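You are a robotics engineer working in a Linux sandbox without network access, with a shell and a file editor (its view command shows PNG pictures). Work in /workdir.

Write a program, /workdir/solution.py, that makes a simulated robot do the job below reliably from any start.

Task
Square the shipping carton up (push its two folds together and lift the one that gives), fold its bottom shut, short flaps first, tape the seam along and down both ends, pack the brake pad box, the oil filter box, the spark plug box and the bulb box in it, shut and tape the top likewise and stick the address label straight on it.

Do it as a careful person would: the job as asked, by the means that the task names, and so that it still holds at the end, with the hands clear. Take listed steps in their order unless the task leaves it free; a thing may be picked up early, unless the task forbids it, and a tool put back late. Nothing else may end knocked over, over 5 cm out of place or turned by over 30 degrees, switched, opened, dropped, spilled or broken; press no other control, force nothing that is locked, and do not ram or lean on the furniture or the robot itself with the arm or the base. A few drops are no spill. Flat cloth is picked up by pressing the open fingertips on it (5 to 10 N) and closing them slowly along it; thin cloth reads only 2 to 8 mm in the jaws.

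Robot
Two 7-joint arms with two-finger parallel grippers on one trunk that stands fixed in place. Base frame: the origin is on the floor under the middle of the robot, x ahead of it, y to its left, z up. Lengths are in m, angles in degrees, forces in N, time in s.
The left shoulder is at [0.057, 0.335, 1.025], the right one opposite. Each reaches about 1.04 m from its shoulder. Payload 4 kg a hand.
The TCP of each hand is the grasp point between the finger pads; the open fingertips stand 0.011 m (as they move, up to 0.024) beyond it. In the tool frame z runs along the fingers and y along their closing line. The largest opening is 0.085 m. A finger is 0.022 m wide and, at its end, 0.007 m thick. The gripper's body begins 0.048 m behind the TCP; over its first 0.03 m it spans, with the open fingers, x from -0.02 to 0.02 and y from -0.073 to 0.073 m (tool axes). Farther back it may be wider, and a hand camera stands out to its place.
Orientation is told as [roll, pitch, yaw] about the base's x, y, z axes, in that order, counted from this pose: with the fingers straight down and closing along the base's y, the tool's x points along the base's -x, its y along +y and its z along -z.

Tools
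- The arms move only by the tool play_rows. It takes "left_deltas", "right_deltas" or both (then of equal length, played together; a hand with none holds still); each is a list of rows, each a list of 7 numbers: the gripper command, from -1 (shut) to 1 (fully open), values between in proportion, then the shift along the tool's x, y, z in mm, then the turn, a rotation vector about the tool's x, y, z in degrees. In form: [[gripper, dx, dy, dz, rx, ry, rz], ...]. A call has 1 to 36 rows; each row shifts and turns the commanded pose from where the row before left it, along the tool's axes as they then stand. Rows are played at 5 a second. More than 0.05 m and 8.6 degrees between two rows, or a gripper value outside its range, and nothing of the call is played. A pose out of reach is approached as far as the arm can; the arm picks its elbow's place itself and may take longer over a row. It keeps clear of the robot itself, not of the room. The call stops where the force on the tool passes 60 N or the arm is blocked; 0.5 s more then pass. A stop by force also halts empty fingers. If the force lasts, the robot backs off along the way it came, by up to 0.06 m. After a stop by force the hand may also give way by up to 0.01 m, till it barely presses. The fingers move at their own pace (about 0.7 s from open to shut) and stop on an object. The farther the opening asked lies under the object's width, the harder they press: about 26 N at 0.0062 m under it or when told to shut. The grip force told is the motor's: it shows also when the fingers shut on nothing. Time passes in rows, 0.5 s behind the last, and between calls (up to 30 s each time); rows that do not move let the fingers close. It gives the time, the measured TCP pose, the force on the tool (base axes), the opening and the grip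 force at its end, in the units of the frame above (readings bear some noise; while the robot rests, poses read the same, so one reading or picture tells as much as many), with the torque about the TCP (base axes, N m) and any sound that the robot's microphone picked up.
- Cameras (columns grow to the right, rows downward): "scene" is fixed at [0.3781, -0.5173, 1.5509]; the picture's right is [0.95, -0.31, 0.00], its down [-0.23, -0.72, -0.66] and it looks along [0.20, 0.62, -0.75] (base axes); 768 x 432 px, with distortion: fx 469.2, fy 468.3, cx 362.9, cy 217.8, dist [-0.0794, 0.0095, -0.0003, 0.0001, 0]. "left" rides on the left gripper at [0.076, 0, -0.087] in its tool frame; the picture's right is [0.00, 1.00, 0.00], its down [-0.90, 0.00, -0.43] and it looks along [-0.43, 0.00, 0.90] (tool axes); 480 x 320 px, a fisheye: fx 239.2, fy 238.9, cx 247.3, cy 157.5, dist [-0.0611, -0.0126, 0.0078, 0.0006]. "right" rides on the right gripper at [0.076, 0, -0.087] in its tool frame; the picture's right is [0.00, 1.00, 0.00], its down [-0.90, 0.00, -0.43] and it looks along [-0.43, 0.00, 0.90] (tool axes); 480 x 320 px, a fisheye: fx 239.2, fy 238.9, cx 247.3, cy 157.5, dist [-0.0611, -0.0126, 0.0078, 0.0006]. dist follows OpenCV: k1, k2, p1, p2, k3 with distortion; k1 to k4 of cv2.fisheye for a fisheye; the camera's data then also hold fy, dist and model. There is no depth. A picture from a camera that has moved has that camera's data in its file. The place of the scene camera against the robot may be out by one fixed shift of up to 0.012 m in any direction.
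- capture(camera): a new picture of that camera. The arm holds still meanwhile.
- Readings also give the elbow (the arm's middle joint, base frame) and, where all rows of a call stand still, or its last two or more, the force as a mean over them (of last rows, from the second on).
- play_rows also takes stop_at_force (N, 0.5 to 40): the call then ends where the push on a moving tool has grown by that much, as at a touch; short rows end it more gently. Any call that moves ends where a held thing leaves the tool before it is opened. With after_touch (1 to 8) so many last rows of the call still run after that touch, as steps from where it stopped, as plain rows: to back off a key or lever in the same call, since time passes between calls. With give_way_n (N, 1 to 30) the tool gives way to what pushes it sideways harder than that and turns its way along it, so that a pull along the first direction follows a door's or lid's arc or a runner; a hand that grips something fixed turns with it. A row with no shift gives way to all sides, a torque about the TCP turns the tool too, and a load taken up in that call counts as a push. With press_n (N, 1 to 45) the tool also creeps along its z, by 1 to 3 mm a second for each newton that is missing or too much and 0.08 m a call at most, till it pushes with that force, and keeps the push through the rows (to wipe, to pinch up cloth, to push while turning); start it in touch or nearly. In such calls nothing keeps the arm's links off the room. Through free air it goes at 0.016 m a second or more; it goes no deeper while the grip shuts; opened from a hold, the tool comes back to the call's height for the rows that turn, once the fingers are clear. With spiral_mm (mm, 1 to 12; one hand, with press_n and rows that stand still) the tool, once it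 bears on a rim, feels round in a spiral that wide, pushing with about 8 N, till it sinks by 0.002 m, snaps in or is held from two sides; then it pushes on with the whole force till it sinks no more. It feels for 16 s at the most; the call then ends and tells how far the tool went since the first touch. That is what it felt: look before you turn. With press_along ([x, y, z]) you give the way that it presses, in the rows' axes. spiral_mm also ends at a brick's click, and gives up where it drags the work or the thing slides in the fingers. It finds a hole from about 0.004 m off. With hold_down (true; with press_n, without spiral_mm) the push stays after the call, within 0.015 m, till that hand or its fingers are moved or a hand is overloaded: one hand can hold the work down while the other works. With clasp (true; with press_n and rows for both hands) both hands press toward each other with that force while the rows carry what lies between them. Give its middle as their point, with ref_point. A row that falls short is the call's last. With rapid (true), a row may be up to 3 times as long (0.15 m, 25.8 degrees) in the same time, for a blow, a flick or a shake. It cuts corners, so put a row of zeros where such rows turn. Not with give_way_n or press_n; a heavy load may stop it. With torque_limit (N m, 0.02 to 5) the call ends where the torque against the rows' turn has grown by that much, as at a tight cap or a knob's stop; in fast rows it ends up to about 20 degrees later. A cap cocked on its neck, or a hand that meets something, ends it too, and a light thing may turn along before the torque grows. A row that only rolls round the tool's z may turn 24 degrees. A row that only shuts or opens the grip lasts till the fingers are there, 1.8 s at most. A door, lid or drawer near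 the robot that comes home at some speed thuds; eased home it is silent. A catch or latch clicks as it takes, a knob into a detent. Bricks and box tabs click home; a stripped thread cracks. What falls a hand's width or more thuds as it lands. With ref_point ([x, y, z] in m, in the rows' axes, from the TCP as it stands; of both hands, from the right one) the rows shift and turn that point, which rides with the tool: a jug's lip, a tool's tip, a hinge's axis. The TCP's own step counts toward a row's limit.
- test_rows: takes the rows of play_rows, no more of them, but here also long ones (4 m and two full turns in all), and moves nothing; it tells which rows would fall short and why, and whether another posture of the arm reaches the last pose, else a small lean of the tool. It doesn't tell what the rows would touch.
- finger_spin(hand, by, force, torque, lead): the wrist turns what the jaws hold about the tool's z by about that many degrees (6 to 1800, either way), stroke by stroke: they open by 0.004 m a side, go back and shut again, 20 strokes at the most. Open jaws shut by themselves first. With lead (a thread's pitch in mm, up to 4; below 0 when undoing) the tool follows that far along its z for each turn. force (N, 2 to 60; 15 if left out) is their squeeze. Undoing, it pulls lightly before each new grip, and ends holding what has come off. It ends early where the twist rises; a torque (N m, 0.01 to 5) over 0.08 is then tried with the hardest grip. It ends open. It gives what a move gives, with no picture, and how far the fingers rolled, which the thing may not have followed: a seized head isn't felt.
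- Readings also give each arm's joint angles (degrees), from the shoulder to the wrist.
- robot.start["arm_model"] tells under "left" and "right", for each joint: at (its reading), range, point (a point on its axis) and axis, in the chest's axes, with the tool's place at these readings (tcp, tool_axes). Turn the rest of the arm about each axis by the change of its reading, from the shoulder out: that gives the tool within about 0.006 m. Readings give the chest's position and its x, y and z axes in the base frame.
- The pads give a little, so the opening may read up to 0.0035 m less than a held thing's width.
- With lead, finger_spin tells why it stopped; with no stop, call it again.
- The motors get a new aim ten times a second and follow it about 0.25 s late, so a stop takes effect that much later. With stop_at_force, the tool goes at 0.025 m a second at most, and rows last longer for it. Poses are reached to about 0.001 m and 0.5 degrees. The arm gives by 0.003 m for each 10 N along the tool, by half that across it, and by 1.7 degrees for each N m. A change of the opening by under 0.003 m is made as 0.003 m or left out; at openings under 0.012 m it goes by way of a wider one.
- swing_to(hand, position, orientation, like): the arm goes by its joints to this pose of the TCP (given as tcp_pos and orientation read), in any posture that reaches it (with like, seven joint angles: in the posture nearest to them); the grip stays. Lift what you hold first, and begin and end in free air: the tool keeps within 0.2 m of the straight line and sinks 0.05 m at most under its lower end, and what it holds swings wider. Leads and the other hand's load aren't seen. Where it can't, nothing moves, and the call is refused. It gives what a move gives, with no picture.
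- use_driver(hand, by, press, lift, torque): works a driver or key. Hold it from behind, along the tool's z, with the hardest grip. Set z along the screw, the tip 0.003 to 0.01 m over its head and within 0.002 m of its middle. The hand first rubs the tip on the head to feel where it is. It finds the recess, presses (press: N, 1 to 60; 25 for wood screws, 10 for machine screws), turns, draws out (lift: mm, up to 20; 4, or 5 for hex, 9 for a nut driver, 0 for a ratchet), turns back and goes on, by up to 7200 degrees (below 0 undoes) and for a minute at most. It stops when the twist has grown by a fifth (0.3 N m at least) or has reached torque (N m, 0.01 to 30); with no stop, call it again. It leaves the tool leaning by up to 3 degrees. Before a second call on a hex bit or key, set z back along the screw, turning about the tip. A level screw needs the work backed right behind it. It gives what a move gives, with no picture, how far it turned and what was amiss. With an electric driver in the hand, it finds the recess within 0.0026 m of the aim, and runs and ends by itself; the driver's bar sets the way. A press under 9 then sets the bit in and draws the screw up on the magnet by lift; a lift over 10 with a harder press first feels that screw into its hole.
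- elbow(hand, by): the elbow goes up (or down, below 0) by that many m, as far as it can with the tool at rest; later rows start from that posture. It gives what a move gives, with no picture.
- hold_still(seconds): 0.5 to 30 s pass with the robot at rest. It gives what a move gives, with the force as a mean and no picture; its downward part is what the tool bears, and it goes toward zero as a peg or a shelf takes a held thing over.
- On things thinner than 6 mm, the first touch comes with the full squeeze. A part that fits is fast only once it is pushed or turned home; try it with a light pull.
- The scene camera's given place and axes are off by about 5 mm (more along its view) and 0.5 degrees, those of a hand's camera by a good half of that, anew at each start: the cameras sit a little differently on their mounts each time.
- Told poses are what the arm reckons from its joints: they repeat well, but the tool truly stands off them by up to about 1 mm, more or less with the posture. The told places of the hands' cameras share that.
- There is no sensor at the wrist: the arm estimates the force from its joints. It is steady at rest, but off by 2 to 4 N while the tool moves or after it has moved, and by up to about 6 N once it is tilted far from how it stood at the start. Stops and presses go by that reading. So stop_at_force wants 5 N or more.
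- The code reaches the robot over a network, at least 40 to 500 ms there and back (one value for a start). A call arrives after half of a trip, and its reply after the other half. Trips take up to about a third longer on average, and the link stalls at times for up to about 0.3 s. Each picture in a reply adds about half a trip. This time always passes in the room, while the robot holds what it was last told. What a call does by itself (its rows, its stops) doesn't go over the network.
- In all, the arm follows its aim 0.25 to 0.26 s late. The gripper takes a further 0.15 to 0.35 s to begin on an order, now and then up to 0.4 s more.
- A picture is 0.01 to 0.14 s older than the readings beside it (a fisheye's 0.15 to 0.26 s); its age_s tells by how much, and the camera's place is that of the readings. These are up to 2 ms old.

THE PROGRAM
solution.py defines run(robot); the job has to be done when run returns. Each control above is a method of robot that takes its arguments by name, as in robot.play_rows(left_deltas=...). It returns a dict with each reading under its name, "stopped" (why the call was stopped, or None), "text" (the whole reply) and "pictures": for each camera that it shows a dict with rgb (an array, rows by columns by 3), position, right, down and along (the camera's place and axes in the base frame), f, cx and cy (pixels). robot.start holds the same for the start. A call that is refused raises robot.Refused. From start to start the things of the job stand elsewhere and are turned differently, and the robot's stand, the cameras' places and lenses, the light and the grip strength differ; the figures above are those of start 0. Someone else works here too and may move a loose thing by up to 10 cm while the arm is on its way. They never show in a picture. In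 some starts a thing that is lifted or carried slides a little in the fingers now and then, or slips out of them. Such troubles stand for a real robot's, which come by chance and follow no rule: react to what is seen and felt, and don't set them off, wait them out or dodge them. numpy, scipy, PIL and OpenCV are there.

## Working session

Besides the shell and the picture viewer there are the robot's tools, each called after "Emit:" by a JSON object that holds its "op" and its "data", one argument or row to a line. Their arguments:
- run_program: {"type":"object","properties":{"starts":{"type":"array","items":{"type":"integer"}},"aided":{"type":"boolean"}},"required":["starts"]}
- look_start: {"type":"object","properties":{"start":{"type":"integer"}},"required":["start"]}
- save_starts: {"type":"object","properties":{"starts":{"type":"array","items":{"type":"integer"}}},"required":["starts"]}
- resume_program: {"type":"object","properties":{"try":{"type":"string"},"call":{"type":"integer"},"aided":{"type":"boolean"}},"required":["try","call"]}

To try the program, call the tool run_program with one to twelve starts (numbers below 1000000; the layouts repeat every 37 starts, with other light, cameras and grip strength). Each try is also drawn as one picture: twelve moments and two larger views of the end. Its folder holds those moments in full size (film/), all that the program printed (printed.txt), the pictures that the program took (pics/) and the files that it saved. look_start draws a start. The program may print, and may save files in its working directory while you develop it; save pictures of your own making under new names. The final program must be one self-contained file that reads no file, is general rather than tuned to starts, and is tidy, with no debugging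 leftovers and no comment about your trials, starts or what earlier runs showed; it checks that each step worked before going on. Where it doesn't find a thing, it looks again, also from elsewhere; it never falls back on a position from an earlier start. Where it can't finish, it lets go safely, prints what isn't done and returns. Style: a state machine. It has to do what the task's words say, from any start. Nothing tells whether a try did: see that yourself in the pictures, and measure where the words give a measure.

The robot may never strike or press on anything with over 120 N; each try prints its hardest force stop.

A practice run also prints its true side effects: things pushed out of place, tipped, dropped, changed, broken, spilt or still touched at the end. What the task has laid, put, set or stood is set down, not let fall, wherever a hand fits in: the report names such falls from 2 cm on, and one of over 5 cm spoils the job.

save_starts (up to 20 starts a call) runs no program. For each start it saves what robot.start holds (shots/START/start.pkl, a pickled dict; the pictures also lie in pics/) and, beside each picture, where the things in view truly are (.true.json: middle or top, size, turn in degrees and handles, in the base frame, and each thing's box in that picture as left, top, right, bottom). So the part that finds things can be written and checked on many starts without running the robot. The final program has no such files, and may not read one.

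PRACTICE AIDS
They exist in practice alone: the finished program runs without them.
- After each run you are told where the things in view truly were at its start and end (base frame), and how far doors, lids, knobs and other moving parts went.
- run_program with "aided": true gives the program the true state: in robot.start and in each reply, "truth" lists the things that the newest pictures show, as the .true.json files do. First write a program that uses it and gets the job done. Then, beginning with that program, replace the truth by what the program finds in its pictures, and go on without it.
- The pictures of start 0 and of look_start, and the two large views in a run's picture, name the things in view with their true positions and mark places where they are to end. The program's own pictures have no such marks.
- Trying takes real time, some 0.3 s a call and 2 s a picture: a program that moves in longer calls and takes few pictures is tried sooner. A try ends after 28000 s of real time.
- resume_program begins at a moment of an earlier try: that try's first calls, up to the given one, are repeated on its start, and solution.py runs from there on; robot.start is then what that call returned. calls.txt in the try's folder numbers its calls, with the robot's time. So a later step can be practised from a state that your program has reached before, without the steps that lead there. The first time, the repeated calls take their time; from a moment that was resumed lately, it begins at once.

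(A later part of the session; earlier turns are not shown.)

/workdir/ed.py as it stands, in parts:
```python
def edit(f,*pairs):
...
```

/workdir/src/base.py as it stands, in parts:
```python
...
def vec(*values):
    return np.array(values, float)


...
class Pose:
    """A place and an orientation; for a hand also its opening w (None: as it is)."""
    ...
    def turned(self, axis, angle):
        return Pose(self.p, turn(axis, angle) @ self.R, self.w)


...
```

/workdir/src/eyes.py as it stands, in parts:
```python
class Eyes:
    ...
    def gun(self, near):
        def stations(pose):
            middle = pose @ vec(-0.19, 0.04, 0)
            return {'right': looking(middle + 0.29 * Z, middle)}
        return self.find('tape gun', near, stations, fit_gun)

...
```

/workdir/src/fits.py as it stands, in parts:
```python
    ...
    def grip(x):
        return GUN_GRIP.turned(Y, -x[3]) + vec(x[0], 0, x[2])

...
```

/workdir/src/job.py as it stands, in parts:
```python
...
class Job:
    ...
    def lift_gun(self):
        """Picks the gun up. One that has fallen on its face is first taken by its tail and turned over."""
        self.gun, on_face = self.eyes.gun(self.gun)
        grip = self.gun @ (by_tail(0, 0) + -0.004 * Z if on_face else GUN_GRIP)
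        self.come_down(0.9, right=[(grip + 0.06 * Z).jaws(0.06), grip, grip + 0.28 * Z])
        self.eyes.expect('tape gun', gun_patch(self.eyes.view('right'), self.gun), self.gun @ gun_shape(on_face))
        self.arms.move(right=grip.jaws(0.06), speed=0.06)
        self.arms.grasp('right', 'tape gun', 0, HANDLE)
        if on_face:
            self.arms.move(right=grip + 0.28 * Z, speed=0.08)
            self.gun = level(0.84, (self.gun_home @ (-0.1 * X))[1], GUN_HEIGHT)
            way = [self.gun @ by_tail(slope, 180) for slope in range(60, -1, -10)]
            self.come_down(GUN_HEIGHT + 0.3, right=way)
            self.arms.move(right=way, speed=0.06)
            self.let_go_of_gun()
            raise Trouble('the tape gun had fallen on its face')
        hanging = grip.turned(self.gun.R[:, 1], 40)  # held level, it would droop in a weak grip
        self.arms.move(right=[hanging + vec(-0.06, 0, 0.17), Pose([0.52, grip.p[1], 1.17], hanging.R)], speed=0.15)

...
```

```bash
cd /workdir && cat src/cam.py src/shapes.py src/fits.py; cat dry.py mk.py rep.py ed.py
```

```text
# ---------------------------------------------------------------- seeing

HUES = {'brown': (32, 9), 'red': (4, 13), 'yellow': (49, 9), 'green': (130, 22), 'blue': (214, 20)}


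def grow(mask, pixels):
    """The mask widened by so many pixels (narrowed, below 0)."""
    kernel = cv2.getStructuringElement(cv2.MORPH_ELLIPSE, (2 * abs(pixels) + 1,) * 2)
    return (cv2.dilate if pixels > 0 else cv2.erode)(mask.astype(np.uint8), kernel) > 0


def blobs(mask, gap=2):
    """The outer contours of a mask whose narrow gaps are closed."""
    closed = grow(grow(mask, gap), -gap).astype(np.uint8)
    return cv2.findContours(closed, cv2.RETR_EXTERNAL, cv2.CHAIN_APPROX_NONE)[0]


def filled(contours, shape):
    return cv2.drawContours(np.zeros(shape, np.uint8), contours, -1, 1, cv2.FILLED) > 0


def hull(mask):
    return filled([cv2.convexHull(cv2.findNonZero(mask.astype(np.uint8)))], mask.shape) if mask.any() else mask


def at_pixels(image, px, order=0):
    return map_coordinates(image, [px[..., 1], px[..., 0]], order=order, mode='nearest')


class View:
    """A picture of a hand's fisheye camera, taken at the opening w."""

    def __init__(self, picture, grey=None, mount=np.zeros(6), w=OPEN):
        self.rgb = cv2.GaussianBlur(np.asarray(picture['rgb'], np.float32), (0, 0), 0.7) + 1
        self.told = Pose(picture['position'], axes(picture['along'], vec(*picture['right'])))
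        self.f, self.c = vec(picture['f'], picture['fy']), vec(picture['cx'], picture['cy'])
        self.dist = vec(*picture['dist'])
        self.mount = mount
        self.grey = self.table_colour() if grey is None else grey
        balanced = (self.rgb / self.grey).astype(np.float32)
        self.hue, self.saturation, self.value = cv2.split(cv2.cvtColor(balanced, cv2.COLOR_RGB2HSV))
        u, v = np.meshgrid(*((np.arange(n) - c) / f for n, c, f in zip(self.hue.shape[::-1], self.c, self.f)))
        aside = abs(u) + 0.02 - 3.53 * w
        fingers = (v > 0.07 + 0.82 * w) & (aside > 0) & (aside < 0.12 + v + 2 * (OPEN - w) * v) | (v > 0.53)
        self.clear = ~fingers & (np.hypot(u, v) < 0.98)
        self.clear[[0, 1, -2, -1]] = self.clear[:, [0, 1, -2, -1]] = False

    def table_colour(self):
        """The table's grey as this camera shows it; it sets white balance and brightness."""
        spots = np.stack(np.meshgrid(np.linspace(0.5, 0.8, 30), np.linspace(-0.4, 0.45, 80), TABLE), -1)
        px = self.project(spots.reshape(-1, 3))
        rgb = np.stack([at_pixels(plane, px) for plane in cv2.split(self.rgb)], -1)
        rgb = rgb[(rgb.min(1) > 0.5 * np.median(rgb)) & (rgb.max(1) < 1.45 * rgb.min(1))]
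        return np.median(rgb / rgb.mean(1, keepdims=True), 0) * np.median(rgb)

    def camera(self, mount=None):
        """The camera's pose, corrected by how it sits on its mount (shift and rotation vector)."""
        mount = self.mount if mount is None else mount
        return self.told @ Pose(mount[:3], cv2.Rodrigues(mount[3:])[0])

    def project(self, points, mount=None):
        q = self.camera(mount).inv() @ points
        r = np.maximum(np.hypot(q[..., 0], q[..., 1]), 1e-9)
        angle = np.arctan2(r, q[..., 2])
        bent = angle * np.polyval([*self.dist[::-1], 1], np.minimum(angle, 1.3) ** 2)
        return q[..., :2] * (bent / r)[..., None] * self.f + self.c

    def on_level(self, px, z):
        """The points at height z that these pixels show."""
        K = np.array([[self.f[0], 0, self.c[0]], [0, self.f[1], self.c[1]], [0, 0, 1]])
        xy = cv2.fisheye.undistortPoints(np.array(px, float).reshape(-1, 1, 2), K, self.dist).reshape(-1, 2)
        camera = self.camera()
        rays = np.c_[xy, np.ones(len(xy))] @ camera.R.T
        return camera.p + rays * ((z - camera.p[2]) / np.minimum(rays[:, 2:], -1e-3))

    def coloured(self, colour):
        """The pixels of this colour, out to where its strength has fallen by half."""
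        if colour == 'white':
            brightest = cv2.dilate(self.value, np.ones((5, 5)))
            darkest = cv2.erode(self.value, np.ones((5, 5)))
            edge = np.minimum((brightest + darkest) / 2, 0.85 * brightest)
            return (self.saturation < 0.17) & (brightest > 1.4) & (self.value > edge)
        hue, width = HUES[colour]
        chroma = self.saturation * self.value * (abs(wrap(self.hue - hue)) < width)
        strong = (chroma > 0.2) & (self.saturation > 0.16)
        shaded = (chroma > 0.06) & (self.saturation > 0.2) & grow(grow(strong, -1), 10)
        return (strong | shaded) & (chroma > 0.5 * cv2.dilate(chroma, np.ones((5, 5))))

    def pale(self, largest):
        """Print and glare: bright spots of weak colour, up to that many pixels each."""
        mask = (self.value > 1.3) & (self.saturation < 0.4) & ~grow(grow(self.coloured('brown'), -6), 9)
        _, labels, stats, _ = cv2.connectedComponentsWithStats(mask.astype(np.uint8))
        return mask & (stats[:, cv2.CC_STAT_AREA] < largest)[labels]

    def around(self, mask, point, reach):
        """The larger blobs of the mask that lie round a point."""
        found = [blob for blob in blobs(mask) if cv2.contourArea(blob) > 40
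                 and np.linalg.norm(self.on_level(blob.mean(0), point[2])[0] - point) < reach]
        least = 0.15 * max(map(cv2.contourArea, found), default=0)
        return filled([blob for blob in found if cv2.contourArea(blob) > least], mask.shape)

    def within(self, point, reach):
        """The pixels that show a level disc round a point."""
        rim = self.project([point + reach * vec(cosd(a), sind(a), 0) for a in range(0, 360, 10)])
        return filled([np.round(rim).astype(np.int32)], self.hue.shape)

    def patch(self, colour, point, reach):
        return Patch(self, self.around(self.coloured(colour), point, reach))


class Patch:
    """The pixels of a view that are taken to show one thing."""

    def __init__(self, view, mask):
        self.view, self.mask = view, mask
        inside, outside = (cv2.distanceTransform(m.astype(np.uint8), cv2.DIST_L2, 5) for m in (mask, ~mask))
        self.distance = np.clip(np.where(self.mask, 0.5 - inside, outside - 0.5), -99, 99)

    def drawn(self, px, zoom=1):
        """The pixels that faces with these borders cover."""
        canvas = np.zeros(np.multiply(self.mask.shape, zoom), np.uint8)
        for face in np.round(px * zoom * 8).astype(np.int32):
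            cv2.fillPoly(canvas, [face], 1, shift=3)
        return canvas > 0

    def on_outline(self, px):
        """Which points of the faces' borders lie on the visible outline of the whole."""
        canvas = self.drawn(px, 2)
        inner = grow(filled(blobs(canvas, 4), canvas.shape), -1)
        return ~at_pixels(inner, 2 * px) & at_pixels(self.view.clear, px)

    def overlap(self, px):
        """How much of the patch and of these faces is common to both."""
        drawn = self.drawn(px)
        return (drawn & self.mask & self.view.clear).sum() / max(1, ((drawn | self.mask) & self.view.clear).sum())

    def astray(self, faces, play):
        """The share of the patch that lies more than play off these faces; 1 if they should show and do not."""
        drawn, seen = self.drawn(self.view.project(borders(faces))), self.mask & self.view.clear
        if seen.sum() < 0.3 * (drawn & self.view.clear).sum() - 150:
            return 1.0
        distance = np.linalg.norm(faces - self.view.told.p, axis=-1).min()
        return (seen & ~grow(drawn, int(play * self.view.f[0] / distance) + 1)).sum() / (seen.sum() + 300)

    def offset(self, px, z):
        """The level shift that brings the middle of these faces onto the patch's middle."""
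        masks = [m & self.view.clear for m in (self.mask, self.drawn(px))]
        if not all(m.any() for m in masks):
            return np.zeros(2)
        seen, drawn = self.view.on_level([np.argwhere(m).mean(0)[::-1] for m in masks], z)
        return (seen - drawn)[:2]


def borders(faces, n=8):
    """Points along the borders of four-cornered faces."""
    f = np.arange(n)[:, None] / n
    return (faces[:, :, None] * (1 - f) + np.roll(faces, -1, 1)[:, :, None] * f).reshape(len(faces), -1, 3)


def fit_outline(patches, pixels, guess, spread, scales=(8, 2, 1)):
    """Fits a model's outline to the patches' outlines.

    pixels(x) gives the model's borders in each patch's view, spread how far x may stray from the guess.
    Returns x and the share of the outline that matches.
    """
    def misses(u):
        return np.concatenate([at_pixels(patch.distance, px[chosen], 1)
                               for patch, px, chosen in zip(patches, pixels(guess + u * spread), outlines)])

    def cost(u):
        miss = misses(u)
        return np.r_[np.sign(miss) * scale * np.sqrt(np.log1p((miss / scale) ** 2)), u]

    def slopes(u):
        here = cost(u)
        return np.column_stack([(cost(u + step) - here) / 0.004 for step in 0.004 * np.eye(len(u))])

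    u = np.zeros(len(guess))
    for scale in scales:
        outlines = [patch.on_outline(px) for patch, px in zip(patches, pixels(guess + u * spread))]
        if sum(chosen.sum() for chosen in outlines) < 20:
            return guess, 0.0
        u = least_squares(cost, u, slopes, max_nfev=12, ftol=1e-3).x
    return guess + u * spread, np.mean(abs(misses(u)) < 2)


def locate(patches, shape, near, yaws, joints=((),), play=()):
    """Finds a thing that stands level at the height of the pose near.

    shape(*angles) gives its faces; joints lists the likely angles, from which they may stray by play.
    Returns its pose, its angles and how well it matches, from 0 to 1.
    """
    def pixels(x):
        points = level(x[0], x[1], near.p[2], x[2]) @ borders(shape(*x[3:]))
        return [patch.view.project(points) for patch in patches]

    def centred(x):
        for _ in range(2):
            x[:2] += np.mean([patch.offset(px, near.p[2]) for patch, px in zip(patches, pixels(x))], 0)
        return x

    def overlap(x):
        return np.mean([patch.overlap(px) for patch, px in zip(patches, pixels(x))])

    guesses = [np.r_[near.p[:2], near.yaw, angles] for angles in joints]
    guesses += [centred(np.r_[near.p[:2], near.yaw + yaw, angles]) for yaw in yaws for angles in joints]
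    fits = [fit_outline(patches, pixels, guess, np.r_[0.05, 0.05, 20, play])
            for guess in sorted(guesses, key=overlap, reverse=True)[:3]]
    x, match = max(((x, share * overlap(x)) for x, share in fits), key=lambda fit: fit[1])
    return level(x[0], x[1], near.p[2], x[2]), x[3:], match


# ---------------------------------------------------------------- the things' shapes, as four-cornered faces

def prism(ring, shift):
    """The faces of a convex prism over a ring of points."""
    ring = np.array(ring, float)
    after = np.roll(ring, -1, 0)
    base = np.stack([ring[:-1], ring[1:], ring[-2::-1], ring[:0:-1]], 1)[:len(ring) // 2 - 1]
    return np.concatenate([np.stack([ring, after, after + shift, ring + shift], 1), base, base + shift])


def cuboid(size, middle=np.zeros(3)):
    return prism(middle + np.array([[1, 1, -1], [-1, 1, -1], [-1, -1, -1], [1, -1, -1]]) * size / 2, size[2] * Z)


def carton_shape(upper=(0, 0, 0, 0), lower=0, shear=90):
    """The carton with its flaps folded in by these angles; upper goes -x, -y, +x, +y."""
    across, along = (HALF_WIDTH - BOARD) * vec(sind(shear), -cosd(shear), 0), (HALF_LENGTH - BOARD) * Y
    corners = [along - across, -along - across, across - along, across + along]
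    faces = []
    for a, b, hinge, angle in zip(corners, corners[1:] + corners[:1], (LONG_HINGE, SHORT_HINGE) * 2, upper):
        run = unit(b - a)
        out = np.cross(run, Z)
        panels = [(-hinge * Z, Z, 2 * hinge, 0)]
        panels += [(hinge * end, cosd(fold) * end - sind(fold) * out, FLAP, 0.002)
                   for end, fold in ((Z, angle), (-Z, lower))]
        for root, rise, height, inset in panels:
            foot = np.array([a + inset * run, b - inset * run]) + root + BOARD / 2 * out
            middle = np.concatenate([foot, foot[::-1] + height * rise])
            faces += [middle + side * BOARD / 2 * np.cross(run, rise) for side in (1, -1)]
    return np.array(faces)


def lying_shape(shear):
    """The carton on its long wall; the frame lies on the table under its middle."""
    return Pose((BOARD + (HALF_WIDTH - BOARD) * sind(shear)) * Z, turn(Y, -90)) @ carton_shape(shear=shear)


def flat_shape():
    return lying_shape(2)


def gun_shape(on_face=False):
    """The tape gun's red parts, hub and handle; its frame lies in the roller, x away from the handle.

    If it lies on its face, the hub is on the handle's other side and a plate hides some of both.
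    """
    y, arc, front = (0.007, np.linspace(-156, -24, 8), -0.18) if on_face else (0.06, range(0, 360, 20), -0.1627)
    hub = [[-0.1045 + 0.0357 * cosd(a), y + 0.0357 * sind(a), 0.0256] for a in arc]
    handle = cuboid((front + 0.2947, HANDLE, 0.030), vec((front - 0.2947) / 2, 0.0335, -0.008 * on_face))
    return np.concatenate([prism(hub, 0.002 * Z), handle])


def label_shape():
    return cuboid((*LABEL, 0))[-1:]


def table_edge(views):
    """The x at which the dark floor gives way to the table."""
    xs = np.arange(0.33, 0.6, 0.002)
    spots = np.stack(np.meshgrid(xs, np.linspace(-0.35, 0.42, 60), TABLE, indexing='ij'), -1)[:, :, 0]
    grey = [np.where(view.clear & (view.saturation < 0.2), view.value, np.nan) for view in views]
    values = np.hstack([at_pixels(image, view.project(spots)) for image, view in zip(grey, views)])
    return xs[2 + np.argmax(np.nan_to_num(values[4:] - values[:-4]).sum(1))]


def fit_flat(views, near):
    return locate([view.patch('brown', near.p, 0.2) for view in views], flat_shape, near, range(-30, 31, 15))


def fit_lying(views, near):
    patches = [view.patch('brown', near.p + 0.05 * Z, 0.18) for view in views]
    return locate(patches, lying_shape, near, (-15, 0, 15), [[2], [25], [50], [70], [90]], [10])


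def fit_standing(views, near):
    """Also gives the angles of the upper flaps."""
    lower = 90 if near.p[2] < middle_height(90) else 0
    flaps = [(0, 0, 0, 0), (0, 45, 0, 45), (0, 90, 50, 90), (50, 90, 0, 90), (50, 90, 50, 90), (90, 90, 90, 90)]
    return locate([view.patch('brown', near.p, 0.16) for view in views], lambda *upper: carton_shape(upper, lower),
                  near, (-20, 0, 20), flaps, [6] * 4)


def fit_rolled(taped, views, near):
    """Also tells how far the open carton is rolled over. Once taped, it stands upright if no tape shows on top."""
    patches = [view.patch('brown', near.p, 0.18) for view in views]
    fits = []
    for roll in (90, 180):
        faces = carton_shape(lower=90 * taped) @ turn(Y, roll).T
        pose, _, match = locate(patches, lambda: faces, near.at_height(middle_height(roll)), (-20, 0, 20))
        fits.append((pose, roll, match))
    pose, roll, match = max(fits, key=lambda fit: fit[2])
    far_halves = [taped_spots(view, -side, pose) for view, side in zip(views, SIDE.values())]  # free of glare
    if taped and roll == 180 and np.mean(far_halves) < 0.5:
        return pose.at_height(middle_height(0)), 0, match
    return pose, roll, match


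def gun_patch(view, near):
    return view.patch('red', near @ vec(-0.17, 0.04, 0), 0.22)


def fit_gun(views, near):
    """Also tells whether the gun lies on its face."""
    patches = [gun_patch(view, near) for view in views]
    fits = []
    for on_face in (False, True):
        pose, _, match = locate(patches, lambda: gun_shape(on_face), near, range(0, 360, 12))
        fits.append((pose, on_face, match))
    return max(fits, key=lambda fit: fit[2])


def fit_gun_grip(view, hand):
    """The hand's pose on the gun, which may have drooped or slid between the pads, and how well it matches."""
    def grip(x):
        return GUN_GRIP.turned(Y, -x[3]) + vec(x[0], 0, x[2])

    def pixels(x):
        return [view.project(hand @ (grip(x) + x[1] * Y).inv() @ borders(gun_shape()))]

    red, chroma = view.coloured('red'), view.saturation * view.value
    red &= chroma > 0.55 * np.median(np.r_[chroma[red], 0])
    patch = Patch(view, filled([blob for blob in blobs(grow(grow(red, -2), 2)) if len(blob) > 150], red.shape))
    guesses = [vec(x, 0, z, droop) for x in (-0.03, -0.015, 0) for z in (0, 0.012, 0.026) for droop in range(-15, 16, 3)]
    guess = max(guesses, key=lambda x: patch.overlap(pixels(x)[0]) - 5 * x[2])
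    x = fit_outline([patch], pixels, guess, vec(0.02, 0.003, 0.001, 10), (20, 8, 3))[0]
    return grip(x), patch.overlap(pixels(x)[0])


def taped_spots(view, side, carton):
    """For spots on half of the seam and down one end: whether they are redder than the board beside them."""
    line = [(0, side * y, LID) for y in np.arange(0.005, 0.1, 0.015)]
    line += [(0, side * HALF_LENGTH, LID - z) for z in (0.012, 0.03, 0.047)]
    redness = np.log(cv2.blur(view.rgb[..., 0] / view.rgb[..., 2], (5, 5)))
    across = at_pixels(redness, view.project(carton @ (vec(*line)[:, None] + np.outer([-0.012, 0.012, -0.05, 0.05], X))))
    return across[:, :2].max(1) - across[:, 2:].max(1) > 0.2


def label_patch(view, near):
    return Patch(view, view.around(view.coloured('white') & view.within(near.p, 0.105), near.p, 0.08))


def fit_label(views, near):
    for _ in range(2):
        near, _, match = locate([label_patch(view, near) for view in views], label_shape, near, range(-45, 46, 15))
    return near, (), match


def free_end(view, carton):
    """Where across the carton the free end of the label hangs; None if no label hangs there."""
    z = carton.p[2] + LID + 0.06
    white = grow(view.coloured('white') & view.clear, -1)
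    if white.any():
        x, y, _ = (carton.inv() @ view.on_level(np.argwhere(white)[:, ::-1], z)).T
        over = (abs(x - HALF_WIDTH / 2) < 0.085) & (abs(y) < HALF_LENGTH)
        if over.sum() > 1500:
            end = over & (y < np.percentile(y[over], 2) + 0.025)
            return np.percentile(x[end], [2, 98]).mean()
    return None


def box_patch(view, name, near, glare=False):
    """A box's colour; with glare, also the pale spots that adjoin it."""
    mask = view.around(view.coloured(BOXES[name][0]), near.p, 0.2)
    if glare and mask.any():
        middle = view.on_level(np.argwhere(mask).mean(0)[::-1], near.p[2])[0]
        whole = mask | view.pale(view.within(middle, 0.045).sum())
        labels = cv2.connectedComponents(grow(whole, 1).astype(np.uint8))[1]
        mask = whole & np.isin(labels, labels[mask]) & view.within(middle, 0.075)
    return Patch(view, hull(mask))


def fit_box(name, views, near):
    """Also gives the box's size as it lies, for it may have tipped onto its side."""
    (length, width, height), fits = BOXES[name][1], []
    for glare in (False, True):
        patches = [box_patch(view, name, near, glare) for view in views]
        for size, likelihood in (((length, width, height), 1), ((length, height, width), 0.93)):
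            middle = near.at_height(TABLE + size[2] / 2)
            pose, _, match = locate(patches, lambda: cuboid(size), middle, range(0, 180, 15))
            fits.append((pose, size, match * likelihood))
    return max(fits, key=lambda fit: fit[2])


import os; os.environ['OMP_NUM_THREADS']='1'
from dev import *
for _f in ('arms','eyes','job'): exec(open('/workdir/src/%s.py'%_f).read())
exec(open('/workdir/geo.py').read())
import inspect
LAY=json.load(open('layouts.json'))
class Fake:
    class Refused(Exception): pass
    def __init__(s,n):
        s.start=pickle.load(open('shots/%d/start.pkl'%n,'rb')); s.k={h:Kin(s.start,h) for h in SIDE}
        s.q={h:vec(*s.start[h+'_joint angles']) for h in SIDE}; s.t=0; s.log=[]
        s.P={h:Pose(s.start[h+'_tcp_pos'],Rot.from_euler('xyz',s.start[h+'_orientation'],degrees=True).as_matrix()@FINGERS_DOWN,OPEN) for h in SIDE}
    def rep(s):
        r={'stopped':None,'text':'','clock':s.t}
        for h in SIDE:
            r[h+'_tcp_pos']=s.P[h].p; r[h+'_orientation']=Rot.from_matrix(s.P[h].R@FINGERS_DOWN.T).as_euler('xyz',degrees=True); r[h+'_gripper_width']=s.P[h].w; r[h+'_joint angles']=s.q[h]; r[h+'_force']=[0,0,0]; r[h+'_grasp_force']=20
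        return r
    def tag(s):
        f=inspect.currentframe(); t=[]
        while f:
            if isinstance(f.f_locals.get('self'),(Job,Eyes)) and f.f_code.co_name not in('both','come_down','go_up'): t.append('%s:%d'%(f.f_code.co_name,f.f_lineno) if isinstance(f.f_locals.get('self'),Job) else 'look')
            f=f.f_back
        return ('T' if s.job.upright else 'B')+'/'.join(dict.fromkeys(t[::-1]))
    def play_rows(s,left_deltas=None,right_deltas=None,**kw):
        tag=s.tag()
        for i in range(len(left_deltas or right_deltas)):
            for h,d in zip(SIDE,(left_deltas,right_deltas)):
                if d:
                    r=d[i]; assert np.linalg.norm(r[1:4])<=50 and np.linalg.norm(r[4:])<=8.6
                    s.P[h]=s.P[h]@Pose(vec(*r[1:4])/1000,cv2.Rodrigues(np.radians(r[4:]))[0],(r[0]+1)*OPEN/2)
                    q=s.k[h].ik(s.P[h],s.q[h])
                    if q is None: raise Trouble('fake: out of reach')
                    s.q[h]=q
            s.t+=0.2; s.log.append((tag,dict(s.q),dict(s.P),False,s.ctx()))
        s.t+=0.8; return s.rep()
    def swing_to(s,hand,position,orientation,like):
        q0=s.q[hand]; tag=s.tag(); n=int(abs(like-q0).max()/8)+2; w=s.P[hand].w
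        s.swings.append('%s.%s%d'%(tag.split(':')[0],hand[0],abs(like-q0).max()))
        for q in np.linspace(q0,like,n):
            s.q[hand]=q; s.P[hand]=s.k[hand].fk(q)[0].jaws(w); s.t+=0.2; s.log.append((tag,dict(s.q),dict(s.P),hand,s.ctx()))
        return s.rep()
    def ctx(s):
        f=inspect.currentframe(); free=False
        while f: free|=f.f_code.co_name=='reach'; f=f.f_back
        return s.job.carton,dict(s.job.arms.holding),free,getattr(s.job.eyes,'form',None)
    def hold_still(s,seconds): s.t+=seconds; return s.rep()
exec(open('dryeyes.py').read())
def dry(n,verbose=False):
    global N; N=str(n); r=Fake(n); r.swings=[]; job=r.job=Job(r); st=job.survey; err=''
    try:
        seq=[]
        while st:
            seq.append(st.__name__); st=st()
            if len(seq)>60: raise Trouble(seq[-5:])
    except Trouble as e:
        import traceback; err='FAIL %s %s %s'%(job.upright,[(f.name,f.lineno) for f in traceback.extract_tb(e.__traceback__)][1:4],e)
    W={}; r.k=job.arms.kin
    for tag,q,P,sw,(C,hold,free,form) in r.log:
        A={h:armpts(r.k[h],q[h]) for h in SIDE}; A2={h:np.vstack([A[h],np.linspace(P[h].back(0.15).p,P[h].back(0.05).p,5)]) for h in SIDE}
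        d=cKDTree(A2['left']).query(A2['right'])[0].min()
        w=W.setdefault(tag,dict(sl=0,sr=0,aa=9,wall=9,hh=999,sw=9)); w['q']=q
        w['sl']=max(w['sl'],r.k['left'].strain([q['left']])); w['sr']=max(w['sr'],r.k['right'].strain([q['right']])); w['aa']=min(w['aa'],d)
        w['wall']=min(w['wall'],LAY[N]['wall']-max(A['left'][:,1].max()+0.05,(P['left']@hand_points(P['left'].w))[:,1].max()))
        if d<0.2: w['hh']=min(w['hh'],gap(hp(P['left'])[::3],hp(P['right'])[::3]))
        if hold.get('right'): w['hh']=min(w['hh'],gap(P['right']@GUN_GRIP.inv()@GUNPTS[::3],hp(P['left'])[::3]),gap(P['right']@GUN_GRIP.inv()@GUNPTS[::3],A['left'])-48)
        if free and form is not None:
            for h in SIDE:
                if last[h] is P[h]: continue
                pts=np.vstack([hp(P[h])[::7],A[h]-0.045*Z])
                if hold.get(h)=='tape gun': pts=np.vstack([pts,P[h]@GUN_GRIP.inv()@GUNPTS[::5]])
                top=(C@form)[...,2].max()
                w['sw']=min(w['sw'],clearance(pts,[(C.at_height(top-0.2),(0.157 if C.p[2]>0.75 else 0.25,0.227,0.4)),(level(job.edge+0.5,0,0.315),(1,2,1))]))
        last=P
    print('== %d t=%.0f %s swings %s'%(n,r.t,err,len(r.swings)))
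    for i,(tag,w) in enumerate(W.items()):
        if verbose or (i and (w['sl']>6 or w['sr']>6 or w['aa']<0.118 or w['wall']<0.015 or w['hh']<12 or w['sw']<0.02 and 'check_tape' not in tag)):
            print('   %-28s str %.1f %.1f aa %.3f hh %3.0f wall %.3f sw %.3f'%(tag,w['sl'],w['sr'],w['aa'],w['hh'],w['wall'],w['sw']),*([np.round(w['q'][h]).astype(int).tolist() for h in SIDE] if verbose else []))
    return r
if __name__=='__main__':
    for a in sys.argv[1:]: dry(int(a.strip('v')),'v' in a); sys.stdout.flush()
# mk.py [stop=STATE] [from=RUN:CALL] : builds the development solution.py
import sys,json,glob
a=dict(x.split('=') for x in sys.argv[1:])
s=''.join(open('src/%s.py'%f).read() for f in 'base kin arms paths grips cam shapes fits eyes job dbg'.split())
r='None'
if 'from' in a:
    run,call=a['from'].split(':'); L=[l for l in open(glob.glob('runs/%s/**/states.jsonl'%run,recursive=True)[0]) if json.loads(l)['call']==int(call)]
    r='json.loads(%r, object_hook=undump)'%L[-1]
s+='STOP = %r\nRESUME = %s\n'%(a.get('stop'),r)
if 'extra' in a: s+=open(a['extra']).read()
open('solution.py','w').write(s); compile(s,'solution.py','exec')
# rep.py RUNPREFIX : a short report of each try
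from dev import *
for f in sorted(glob.glob('runs/%s*'%sys.argv[1])):
    run=f.split('/')[-1]; S=states(run); L=log(run)
    seq=[s['state'] for s in S]; c=Counter(seq)
    print(run,'t',[d['clock'] for d in L if 'clock' in d][-1],'last',seq[-2],{k:v for k,v in c.items() if v!={'lay_out':3,'stand':2,'fold':4,'take_gun':2,'tape':2,'put_gun_back':2,'check_tape':2,'turn_over':2,'take_box':4,'pack_box':4,'check_packed':4}.get(k,1)})
    for l in open(f+'/out.txt'):
        if l.startswith('TROUBLE') or l.startswith('  !') and 'left the tool' not in l: print('   ',l.strip()[:170])
    for d in L:
        h=str(d.get('heard') or '')
        if 'thud' in h: print('    thud',d['n'],d['tag'][-30:])
def edit(f,*pairs):
    s=open('/workdir/src/%s.py'%f).read()
    for a,b in pairs:
        if isinstance(a,tuple):
            i=s.index(a[0]); j=s.index(a[1],i); s=s[:i]+b+s[j:]
        else:
            assert s.count(a)==1,(f,a,s.count(a)); s=s.replace(a,b)
    open('/workdir/src/%s.py'%f,'w').write(s)
```

```bash
cd /workdir && grep -n "def lift_gun" -A22 old/src_060/job.py | tail -8; cat dryeyes.py; cat dev.py
```

```text
129-            self.let_go_of_gun()
130-            raise Trouble('the tape gun had fallen on its face')
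131-
132-    def set_gun_down(self):
133-        self.come_down(GUN_HEIGHT + 0.28, right=[self.gun_home @ GUN_GRIP + 0.1 * Z, self.gun_home @ GUN_GRIP])
134-        grip = self.gun_home @ self.eyes.gun_grip()
135-        self.arms.move(right=grip + 0.03 * Z, speed=0.08)
136-        self.arms.move(right=grip, touch=15)
class Dummy:
    def patch(self,*a): return None
gun_patch=box_patch=label_patch=lambda *a: None
def _grasp(self,hand,name,w,width): self.move(**{hand:self.aim[hand].jaws(w)}); self.holding[hand]=self.last=name
Arms.grasp=_grasp
_pause=Arms.pause
def pause(self,s): _pause(self,s); e=self.robot.job.eyes; e.shear=90; e.flaps=(50,90,50,90) if s<10 else (0,0,0,0)
Arms.pause=pause
class Eyes(Eyes):
    shear=2; was=False
    def view(self,h): return Dummy()
    def expect(self,*a): pass
    def survey(self):
        L=LAY[N]; C=level(*L['flat']); flat=level(L['edge']+0.16,C.p[1],TABLE)
        for q in (False,True): self.views(**{hand: surveying(side, flat.p, q) for hand, side in SIDE.items()})
        return L['edge'],C,level(*L['gun']),level(*L['label']),{k:(level(*v),BOXES[k][1]) for k,v in L['boxes'].items()}
    def find(self,what,near,stations,fit):
        if self.robot.job.upright!=self.was: self.was=True; self.flaps=(0,0,0,0)
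        if fit is fit_lying: self.form=lying_shape(self.shear)
        if fit is fit_standing: self.form=carton_shape(self.flaps)
        self.views(**stations(near))
        if getattr(fit,'func',0) is fit_rolled:
            self.form=carton_shape(); return near,{0.79:0,0.86:180}.get(round(near.p[2],2),90)
        return near,([self.shear] if fit is fit_lying else self.flaps if fit is fit_standing else BOXES[what][1] if what in BOXES else False)
    def gun_grip(self): self.flaps=(90,)*4; return GUN_GRIP.turned(Y,-float(os.environ.get('DROOP',0)))
    def taped(self,carton): self.views(**{hand: carton @ facing_end(side) for hand, side in SIDE.items()}); return 1

    def contents(self,carton):
        self.views(**{hand: viewing(side, carton.p) for hand, side in SIDE.items()}); return [self.arms.last]
free_end=lambda *a: HALF_WIDTH/2
for _f in ('base','kin','cam','shapes'): exec(open('/workdir/src/%s.py'%_f).read())
import pickle, json, glob, sys, time
from PIL import Image
np.set_printoptions(precision=4,suppress=True,linewidth=170)
def pic(f):
    d=json.load(open(f.replace('.png','.json'))); d['rgb']=np.array(Image.open(f).convert('RGB')); return d
def load(f,grey=None): return View(pic(f),grey)
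def tile(ims,cols,f='/workdir/v/a.png'):
    h=max(i.shape[0] for i in ims); w=max(i.shape[1] for i in ims); rows=(len(ims)+cols-1)//cols
    W=np.zeros((rows*h,cols*w,3),np.uint8)
    for k,i in enumerate(ims):
        if i.ndim==2: i=np.dstack([i]*3)
        W[h*(k//cols):h*(k//cols)+i.shape[0],w*(k%cols):w*(k%cols)+i.shape[1]]=i
    Image.fromarray(W).save(f)
def truths(n):
    T={}
    for f in glob.glob('/workdir/shots/%d/pics/*.true.json'%n):
        for t in json.load(open(f))['things']: T[t['name']]=t
    return T
def overlay(patch,pts):
    im=np.clip(patch.view.rgb,0,255).astype(np.uint8); im[patch.mask&~grow(patch.mask,-1)]=(255,0,255)
    px=patch.view.project(pts)
    for p in px[patch.on_outline(px)]: cv2.circle(im,tuple(np.round(p).astype(int).tolist()),1,(0,255,255),-1)
    return im
def flat_true(T):
    t=T['shipping carton back wall']; yaw=np.degrees(np.arctan2(-t['axis'][1],-t['axis'][0]))
    if 0:
        d=vec(*T['shipping carton left wall']['centre'])-t['pivot']; yaw=np.degrees(np.arctan2(-d[0],d[1]))
    return level(*t['centre'][:2],TABLE,yaw)@Pose([0.0007,0.075,0])
for _f in ('paths','grips','fits'): exec(open('/workdir/src/%s.py'%_f).read())
def undump(d): return Pose(*d['Pose']) if 'Pose' in d else np.array(d['arr']) if 'arr' in d else d
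import functools
@functools.lru_cache(4)
def states(run): return [json.loads(l,object_hook=undump) for l in open('/workdir/runs/%s/states.jsonl'%run)]
import functools
@functools.lru_cache(4)
def log(run): return [json.loads(l) for l in open('/workdir/runs/%s/log.jsonl'%run)]
def shot(run,call):
    """the View of the capture with this call number"""
    caps=[d for d in log(run) if d['name']=='capture']; F=sorted(glob.glob('/workdir/runs/%s/pics/*.png'%run))[-len(caps):]
    i=[d['n'] for d in caps].index(call); cam=caps[i]['kw']['camera']; assert cam in F[i]
    if cam=='scene': return pic(F[i])['rgb']
    e=states(run)[-1]['eyes']; last=[d for d in log(run) if d['n']<call and 'left_tcp_pos' in d][-1]; v=View(pic(F[i]),e['grey'][cam],e['mount'][cam],last[cam+'_gripper_width']); v.hand=hand_pose(last,cam); v.truth={t['name']:t for t in caps[i].get('truth',[])}; return v
def rgb(run,call):
    v=shot(run,call); return v if isinstance(v,np.ndarray) else v.rgb.clip(0,255).astype(np.uint8)
def hand_pose(d,h): return Pose(d[h+'_tcp_pos'],Rot.from_euler('xyz',d[h+'_orientation'],degrees=True).as_matrix()@FINGERS_DOWN)
```

```bash
cd /workdir && timeout 200 python3 dry.py 27v | grep -n -i "gun\|^==" | head -20
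```

```text
1:== 27 t=718  swings 13
34:   Btake_gun:251/place:76/look:46/look str 0.2 0.1 aa 0.336 hh 999 wall 0.113 sw 0.052 [44, 16, 28, 82, -30, 53, -13] [-12, 12, -1, 87, -33, 64, 15]
35:   Btake_gun:251/place:81       str 0.1 0.1 aa 0.339 hh 999 wall 0.113 sw 0.047 [10, 38, 0, 106, -72, 45, 143] [-34, 42, -20, 101, -40, 54, 141]
36:   Btake_gun:251/place:82       str 0.2 0.1 aa 0.328 hh 999 wall 0.113 sw 9.000 [13, 39, -1, 105, -74, 42, 141] [-32, 42, -22, 103, -42, 51, 140]
37:   Btake_gun:251/place:83       str 0.2 0.2 aa 0.309 hh 999 wall 0.113 sw 9.000 [21, 40, 5, 101, -76, 44, 79] [-21, 59, -27, 63, -26, 61, 164]
38:   Btake_gun:251/place:84       str 0.2 0.2 aa 0.323 hh 999 wall 0.113 sw 9.000 [19, 38, 5, 107, -78, 44, 83] [-21, 62, -26, 55, -25, 66, 163]
39:   Btake_gun:251/place:86       str 0.1 0.1 aa 0.366 hh 999 wall 0.113 sw 9.000 [23, 23, 11, 96, -59, 56, 54] [-19, 55, -25, 41, -25, 83, 151]
40:   Btake_gun:252/lift_gun:121/look str 0.2 0.0 aa 0.361 hh 999 wall 0.114 sw 0.118 [44, 16, 28, 82, -30, 53, -13] [-14, 19, 4, 109, -18, 28, 31]
41:   Btake_gun:252/lift_gun:123   str 0.2 0.0 aa 0.479 hh 999 wall 0.114 sw 0.063 [44, 16, 28, 82, -30, 53, -13] [-15, 35, -3, 115, -23, 0, 26]
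42:   Btake_gun:252/lift_gun:125   str 0.2 0.0 aa 0.486 hh 999 wall 0.114 sw 9.000 [44, 16, 28, 82, -30, 53, -13] [-19, 44, -9, 116, -21, -10, 26]
43:   Btake_gun:252/lift_gun:126   str 0.2 0.0 aa 0.495 hh 999 wall 0.114 sw 9.000 [44, 16, 28, 82, -30, 53, -13] [-19, 44, -9, 116, -21, -10, 26]
44:   Btake_gun:252/lift_gun:136   str 0.2 18.8 aa 0.465 hh 354 wall 0.114 sw 9.000 [44, 16, 28, 82, -30, 53, -13] [-4, 33, 25, 40, -12, 119, 12]
45:   Btape:258/hold_gun_ready:95  str 0.2 18.8 aa 0.425 hh 267 wall 0.114 sw 0.055 [44, 16, 28, 82, -30, 53, -13] [-35, 49, -50, 51, -17, 56, -127]
46:   Btape:262/hold_gun_ready:95  str 0.2 0.5 aa 0.426 hh 306 wall 0.114 sw 0.055 [44, 16, 28, 82, -30, 53, -13] [-35, 49, -50, 51, -17, 56, -127]
49:   Btape:268/lead_gun:98        str 0.4 0.5 aa 0.383 hh 198 wall 0.114 sw 9.000 [44, 36, 15, 86, -23, 36, 26] [-35, 68, -50, 49, -21, 58, -125]
52:   Btape:270/lead_gun:98        str 0.4 0.6 aa 0.324 hh 158 wall 0.114 sw 9.000 [44, 36, 15, 86, -23, 36, 26] [-40, 47, -55, 74, -21, 39, -121]
59:   Btape:275/lead_gun:98        str 0.9 0.5 aa 0.183 hh  23 wall 0.114 sw 9.000 [37, 55, 25, 50, -48, 70, -51] [37, 30, -42, 129, -61, -74, -87]
62:   Bleave_seam:283/lead_gun:98  str 0.9 0.6 aa 0.237 hh  29 wall 0.114 sw 9.000 [37, 55, 25, 50, -48, 70, -51] [38, 37, -41, 131, -56, -79, -96]
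64:   Bleave_seam:291/lead_gun:98  str 0.1 1.6 aa 0.270 hh 143 wall 0.113 sw 9.000 [11, 42, 26, 45, -46, 102, -38] [-35, 41, -43, 66, -29, 48, -118]
66:   Bput_gun_back:298/set_gun_down:139 str 0.1 0.7 aa 0.502 hh 384 wall 0.113 sw 0.026 [11, 42, 26, 45, -46, 102, -38] [-27, 32, -20, 113, 53, 11, -47]
```

```bash
cd /workdir && python3 - <<'E'
from ed import *
edit('job',("grip.turned(self.gun.R[:, 1], 40)","grip.turned(self.gun.R[:, 1], 30)"),("[hanging + vec(-0.06, 0, 0.17), Pose([0.52, grip.p[1], 1.17], hanging.R)]","[hanging + vec(-0.03, 0, 0.14), Pose([0.5, grip.p[1], 1.13], hanging.R)]"))
E
(timeout 280 python3 dry.py 27 32 14 0 6 20 > d1.txt &) ; timeout 280 python3 dry.py 33 24 30 11 19 35 > d2.txt; sleep 5; cat d1.txt d2.txt
```

```text
== 27 t=717  swings 13
   Bstand:221/look              str 1.1 10.7 aa 0.337 hh 999 wall 0.088 sw 0.029
   Bstand:224/roll:68           str 1.2 10.7 aa 0.409 hh 999 wall 0.087 sw 9.000
   Ttake_box:336                str 3.2 0.2 aa 0.501 hh 999 wall -0.004 sw 0.074
== 32 t=722  swings 10
== 14 t=707  swings 13
== 0 t=725  swings 17
   Bstand:224/roll:68           str 0.2 6.9 aa 0.409 hh 999 wall 0.071 sw 9.000
== 6 t=723  swings 13
== 33 t=727  swings 18
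   Bstand:224/roll:68           str 6.8 0.1 aa 0.409 hh 999 wall 0.041 sw 9.000
   Btape:275/lead_gun:98        str 1.4 1.0 aa 0.113 hh  23 wall 0.176 sw 9.000
   Bleave_seam:289              str 7.7 1.2 aa 0.156 hh  47 wall 0.065 sw 9.000
   Bleave_seam:291/lead_gun:98  str 7.7 4.2 aa 0.166 hh  43 wall 0.065 sw 9.000
   Bleave_seam:293              str 7.7 3.0 aa 0.494 hh 356 wall 0.065 sw 9.000
   Bput_gun_back:298/set_gun_down:139 str 7.7 5.5 aa 0.494 hh 356 wall 0.065 sw 0.024
   Bput_gun_back:298/set_gun_down:141 str 7.7 0.0 aa 0.636 hh 555 wall 0.065 sw 9.000
   Bput_gun_back:298/set_gun_down:142 str 7.7 0.0 aa 0.662 hh 590 wall 0.065 sw 9.000
   Bput_gun_back:298/set_gun_down:144/let_go_of_gun:147 str 7.7 0.0 aa 0.662 hh 999 wall 0.065 sw 9.000
   Bput_gun_back:298/set_gun_down:144/let_go_of_gun:148 str 7.7 0.0 aa 0.618 hh 999 wall 0.065 sw 9.000
== 24 t=726  swings 18
   Bstand:224/roll:68           str 0.7 6.6 aa 0.409 hh 999 wall 0.073 sw 9.000
   Ttake_label:373              str 6.9 0.5 aa 0.497 hh 999 wall 0.111 sw 0.026
   Tstick_label:387             str 7.6 0.5 aa 0.266 hh 999 wall 0.058 sw 9.000
   Tstick_label:400             str 6.5 0.4 aa 0.241 hh 999 wall 0.064 sw 9.000
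   Tstick_label:401             str 6.4 0.4 aa 0.190 hh  19 wall 0.064 sw 9.000
   Tstick_label:403             str 6.4 0.5 aa 0.304 hh 999 wall 0.064 sw 9.000
   Tcheck_label:407/right_hand_aside:42 str 6.4 0.5 aa 0.322 hh 999 wall 0.064 sw 0.148
   Tcheck_label:409/look        str 6.4 0.4 aa 0.289 hh 999 wall 0.064 sw 0.102
== 30 t=707  swings 9
== 11 t=706  swings 7
== 19 t=721  swings 11
== 35 t=712  swings 14
   Bstand:221/look              str 0.3 11.6 aa 0.337 hh 999 wall 0.108 sw 0.029
   Bstand:224/roll:68           str 0.2 11.6 aa 0.409 hh 999 wall 0.108 sw 9.000
```

```bash
cd /workdir && timeout 200 python3 dry.py 35v | grep -n "Bstand\|Bsquare\|check_boxes" | cut -c1-170; cat d1.txt | tail -12; python3 mk.py
```

```text
8:   Bsquare:202                  str 0.1 0.1 aa 0.344 hh 999 wall 0.109 sw 0.056 [28, 44, 10, 86, -16, 50, -101] [-1, 41, 13, 94, -35, 55, 34]
9:   Bsquare:205                  str 0.2 0.0 aa 0.422 hh 999 wall 0.109 sw 9.000 [28, 49, 9, 87, -17, 43, -100] [-2, 46, 11, 95, -37, 49, 38]
10:   Bsquare:207                  str 0.3 0.0 aa 0.382 hh 999 wall 0.109 sw 9.000 [30, 50, 9, 86, -17, 44, -102] [0, 47, 10, 96, -38, 48, 36]
11:   Bsquare:208                  str 0.6 0.0 aa 0.313 hh 999 wall 0.109 sw 9.000 [7, 55, -18, 91, -35, 31, -77] [9, 34, 14, 90, -32, 62, 19]
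12:   Bsquare:209                  str 0.1 0.0 aa 0.302 hh 999 wall 0.109 sw 9.000 [7, 55, -18, 91, -35, 31, -77] [8, 35, 13, 92, -33, 60, 22]
13:   Bsquare:210                  str 0.5 0.0 aa 0.320 hh 999 wall 0.102 sw 9.000 [-2, 31, -13, 83, -29, 64, -87] [8, 35, 13, 92, -33, 60, 22]
14:   Bsquare:211                  str 0.5 0.0 aa 0.326 hh 999 wall 0.102 sw 9.000 [-2, 31, -13, 83, -29, 64, -87] [16, 38, 12, 92, -35, 53, 15]
15:   Bsquare:214                  str 0.5 0.0 aa 0.326 hh 999 wall 0.102 sw 9.000 [-2, 31, -13, 83, -29, 64, -87] [6, 35, 14, 91, -32, 61, 23]
16:   Bsquare:215                  str 0.5 0.1 aa 0.411 hh 999 wall 0.102 sw 9.000 [-2, 31, -13, 83, -29, 64, -87] [4, 31, 15, 86, -30, 70, 21]
17:   Bcheck_boxes:162/right_hand_aside:42 str 0.5 0.1 aa 0.448 hh 999 wall 0.102 sw 0.129 [-2, 31, -13, 83, -29, 64, -87] [-18, 12, 18, 104, -45, 67, 48]
18:   Bcheck_boxes:163/find_boxes:35/look str 0.2 0.1 aa 0.558 hh 999 wall 0.106 sw 0.120 [1, 22, -14, 102, 27, 40, -29] [-18, 12, 18, 104, -45, 67, 48]
19:   Bstand:221/look              str 0.3 11.6 aa 0.337 hh 999 wall 0.108 sw 0.029 [43, 5, 15, 95, -16, 46, -28] [-15, 0, 0, 100, -35, 65, 20]
20:   Bstand:224/roll:63           str 0.3 0.1 aa 0.337 hh 999 wall 0.109 sw 0.063 [6, 66, 8, 84, -79, 81, 129] [-24, 70, 1, 71, -53, 93, 127]
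21:   Bstand:224/roll:64           str 0.2 0.0 aa 0.354 hh 999 wall 0.109 sw 9.000 [8, 66, 7, 84, -81, 79, 128] [-22, 69, 0, 74, -55, 90, 127]
22:   Bstand:224/roll:65           str 0.2 1.8 aa 0.354 hh 999 wall 0.109 sw 9.000 [3, 71, 2, 93, -91, 92, 54] [-22, 73, 8, 81, -69, 108, 49]
23:   Bstand:224/roll:66           str 0.2 2.8 aa 0.357 hh 999 wall 0.108 sw 9.000 [1, 72, 3, 92, -88, 94, 54] [-24, 75, 8, 78, -67, 110, 49]
24:   Bstand:224/roll:68           str 0.2 11.6 aa 0.409 hh 999 wall 0.108 sw 9.000 [1, 49, 3, 99, -88, 95, 38] [-24, 55, 8, 84, -70, 116, 35]
== 14 t=707  swings 13
== 0 t=725  swings 17
   Bstand:224/roll:68           str 0.2 6.9 aa 0.409 hh 999 wall 0.071 sw 9.000
== 6 t=723  swings 13
== 20 t=722  swings 14
   Bstand:221/look              str 0.2 9.2 aa 0.337 hh 999 wall 0.057 sw 0.027
   Bstand:224/roll:68           str 0.2 9.2 aa 0.409 hh 999 wall 0.057 sw 9.000
   Tstick_label:400             str 8.7 0.2 aa 0.241 hh 999 wall 0.073 sw 9.000
   Tstick_label:401             str 8.7 0.2 aa 0.190 hh  20 wall 0.073 sw 9.000
   Tstick_label:403             str 8.7 0.3 aa 0.304 hh 999 wall 0.073 sw 9.000
   Tcheck_label:407/right_hand_aside:42 str 8.7 0.3 aa 0.322 hh 999 wall 0.073 sw 0.148
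   Tcheck_label:409/look        str 8.7 0.1 aa 0.289 hh 999 wall 0.073 sw 0.095
```

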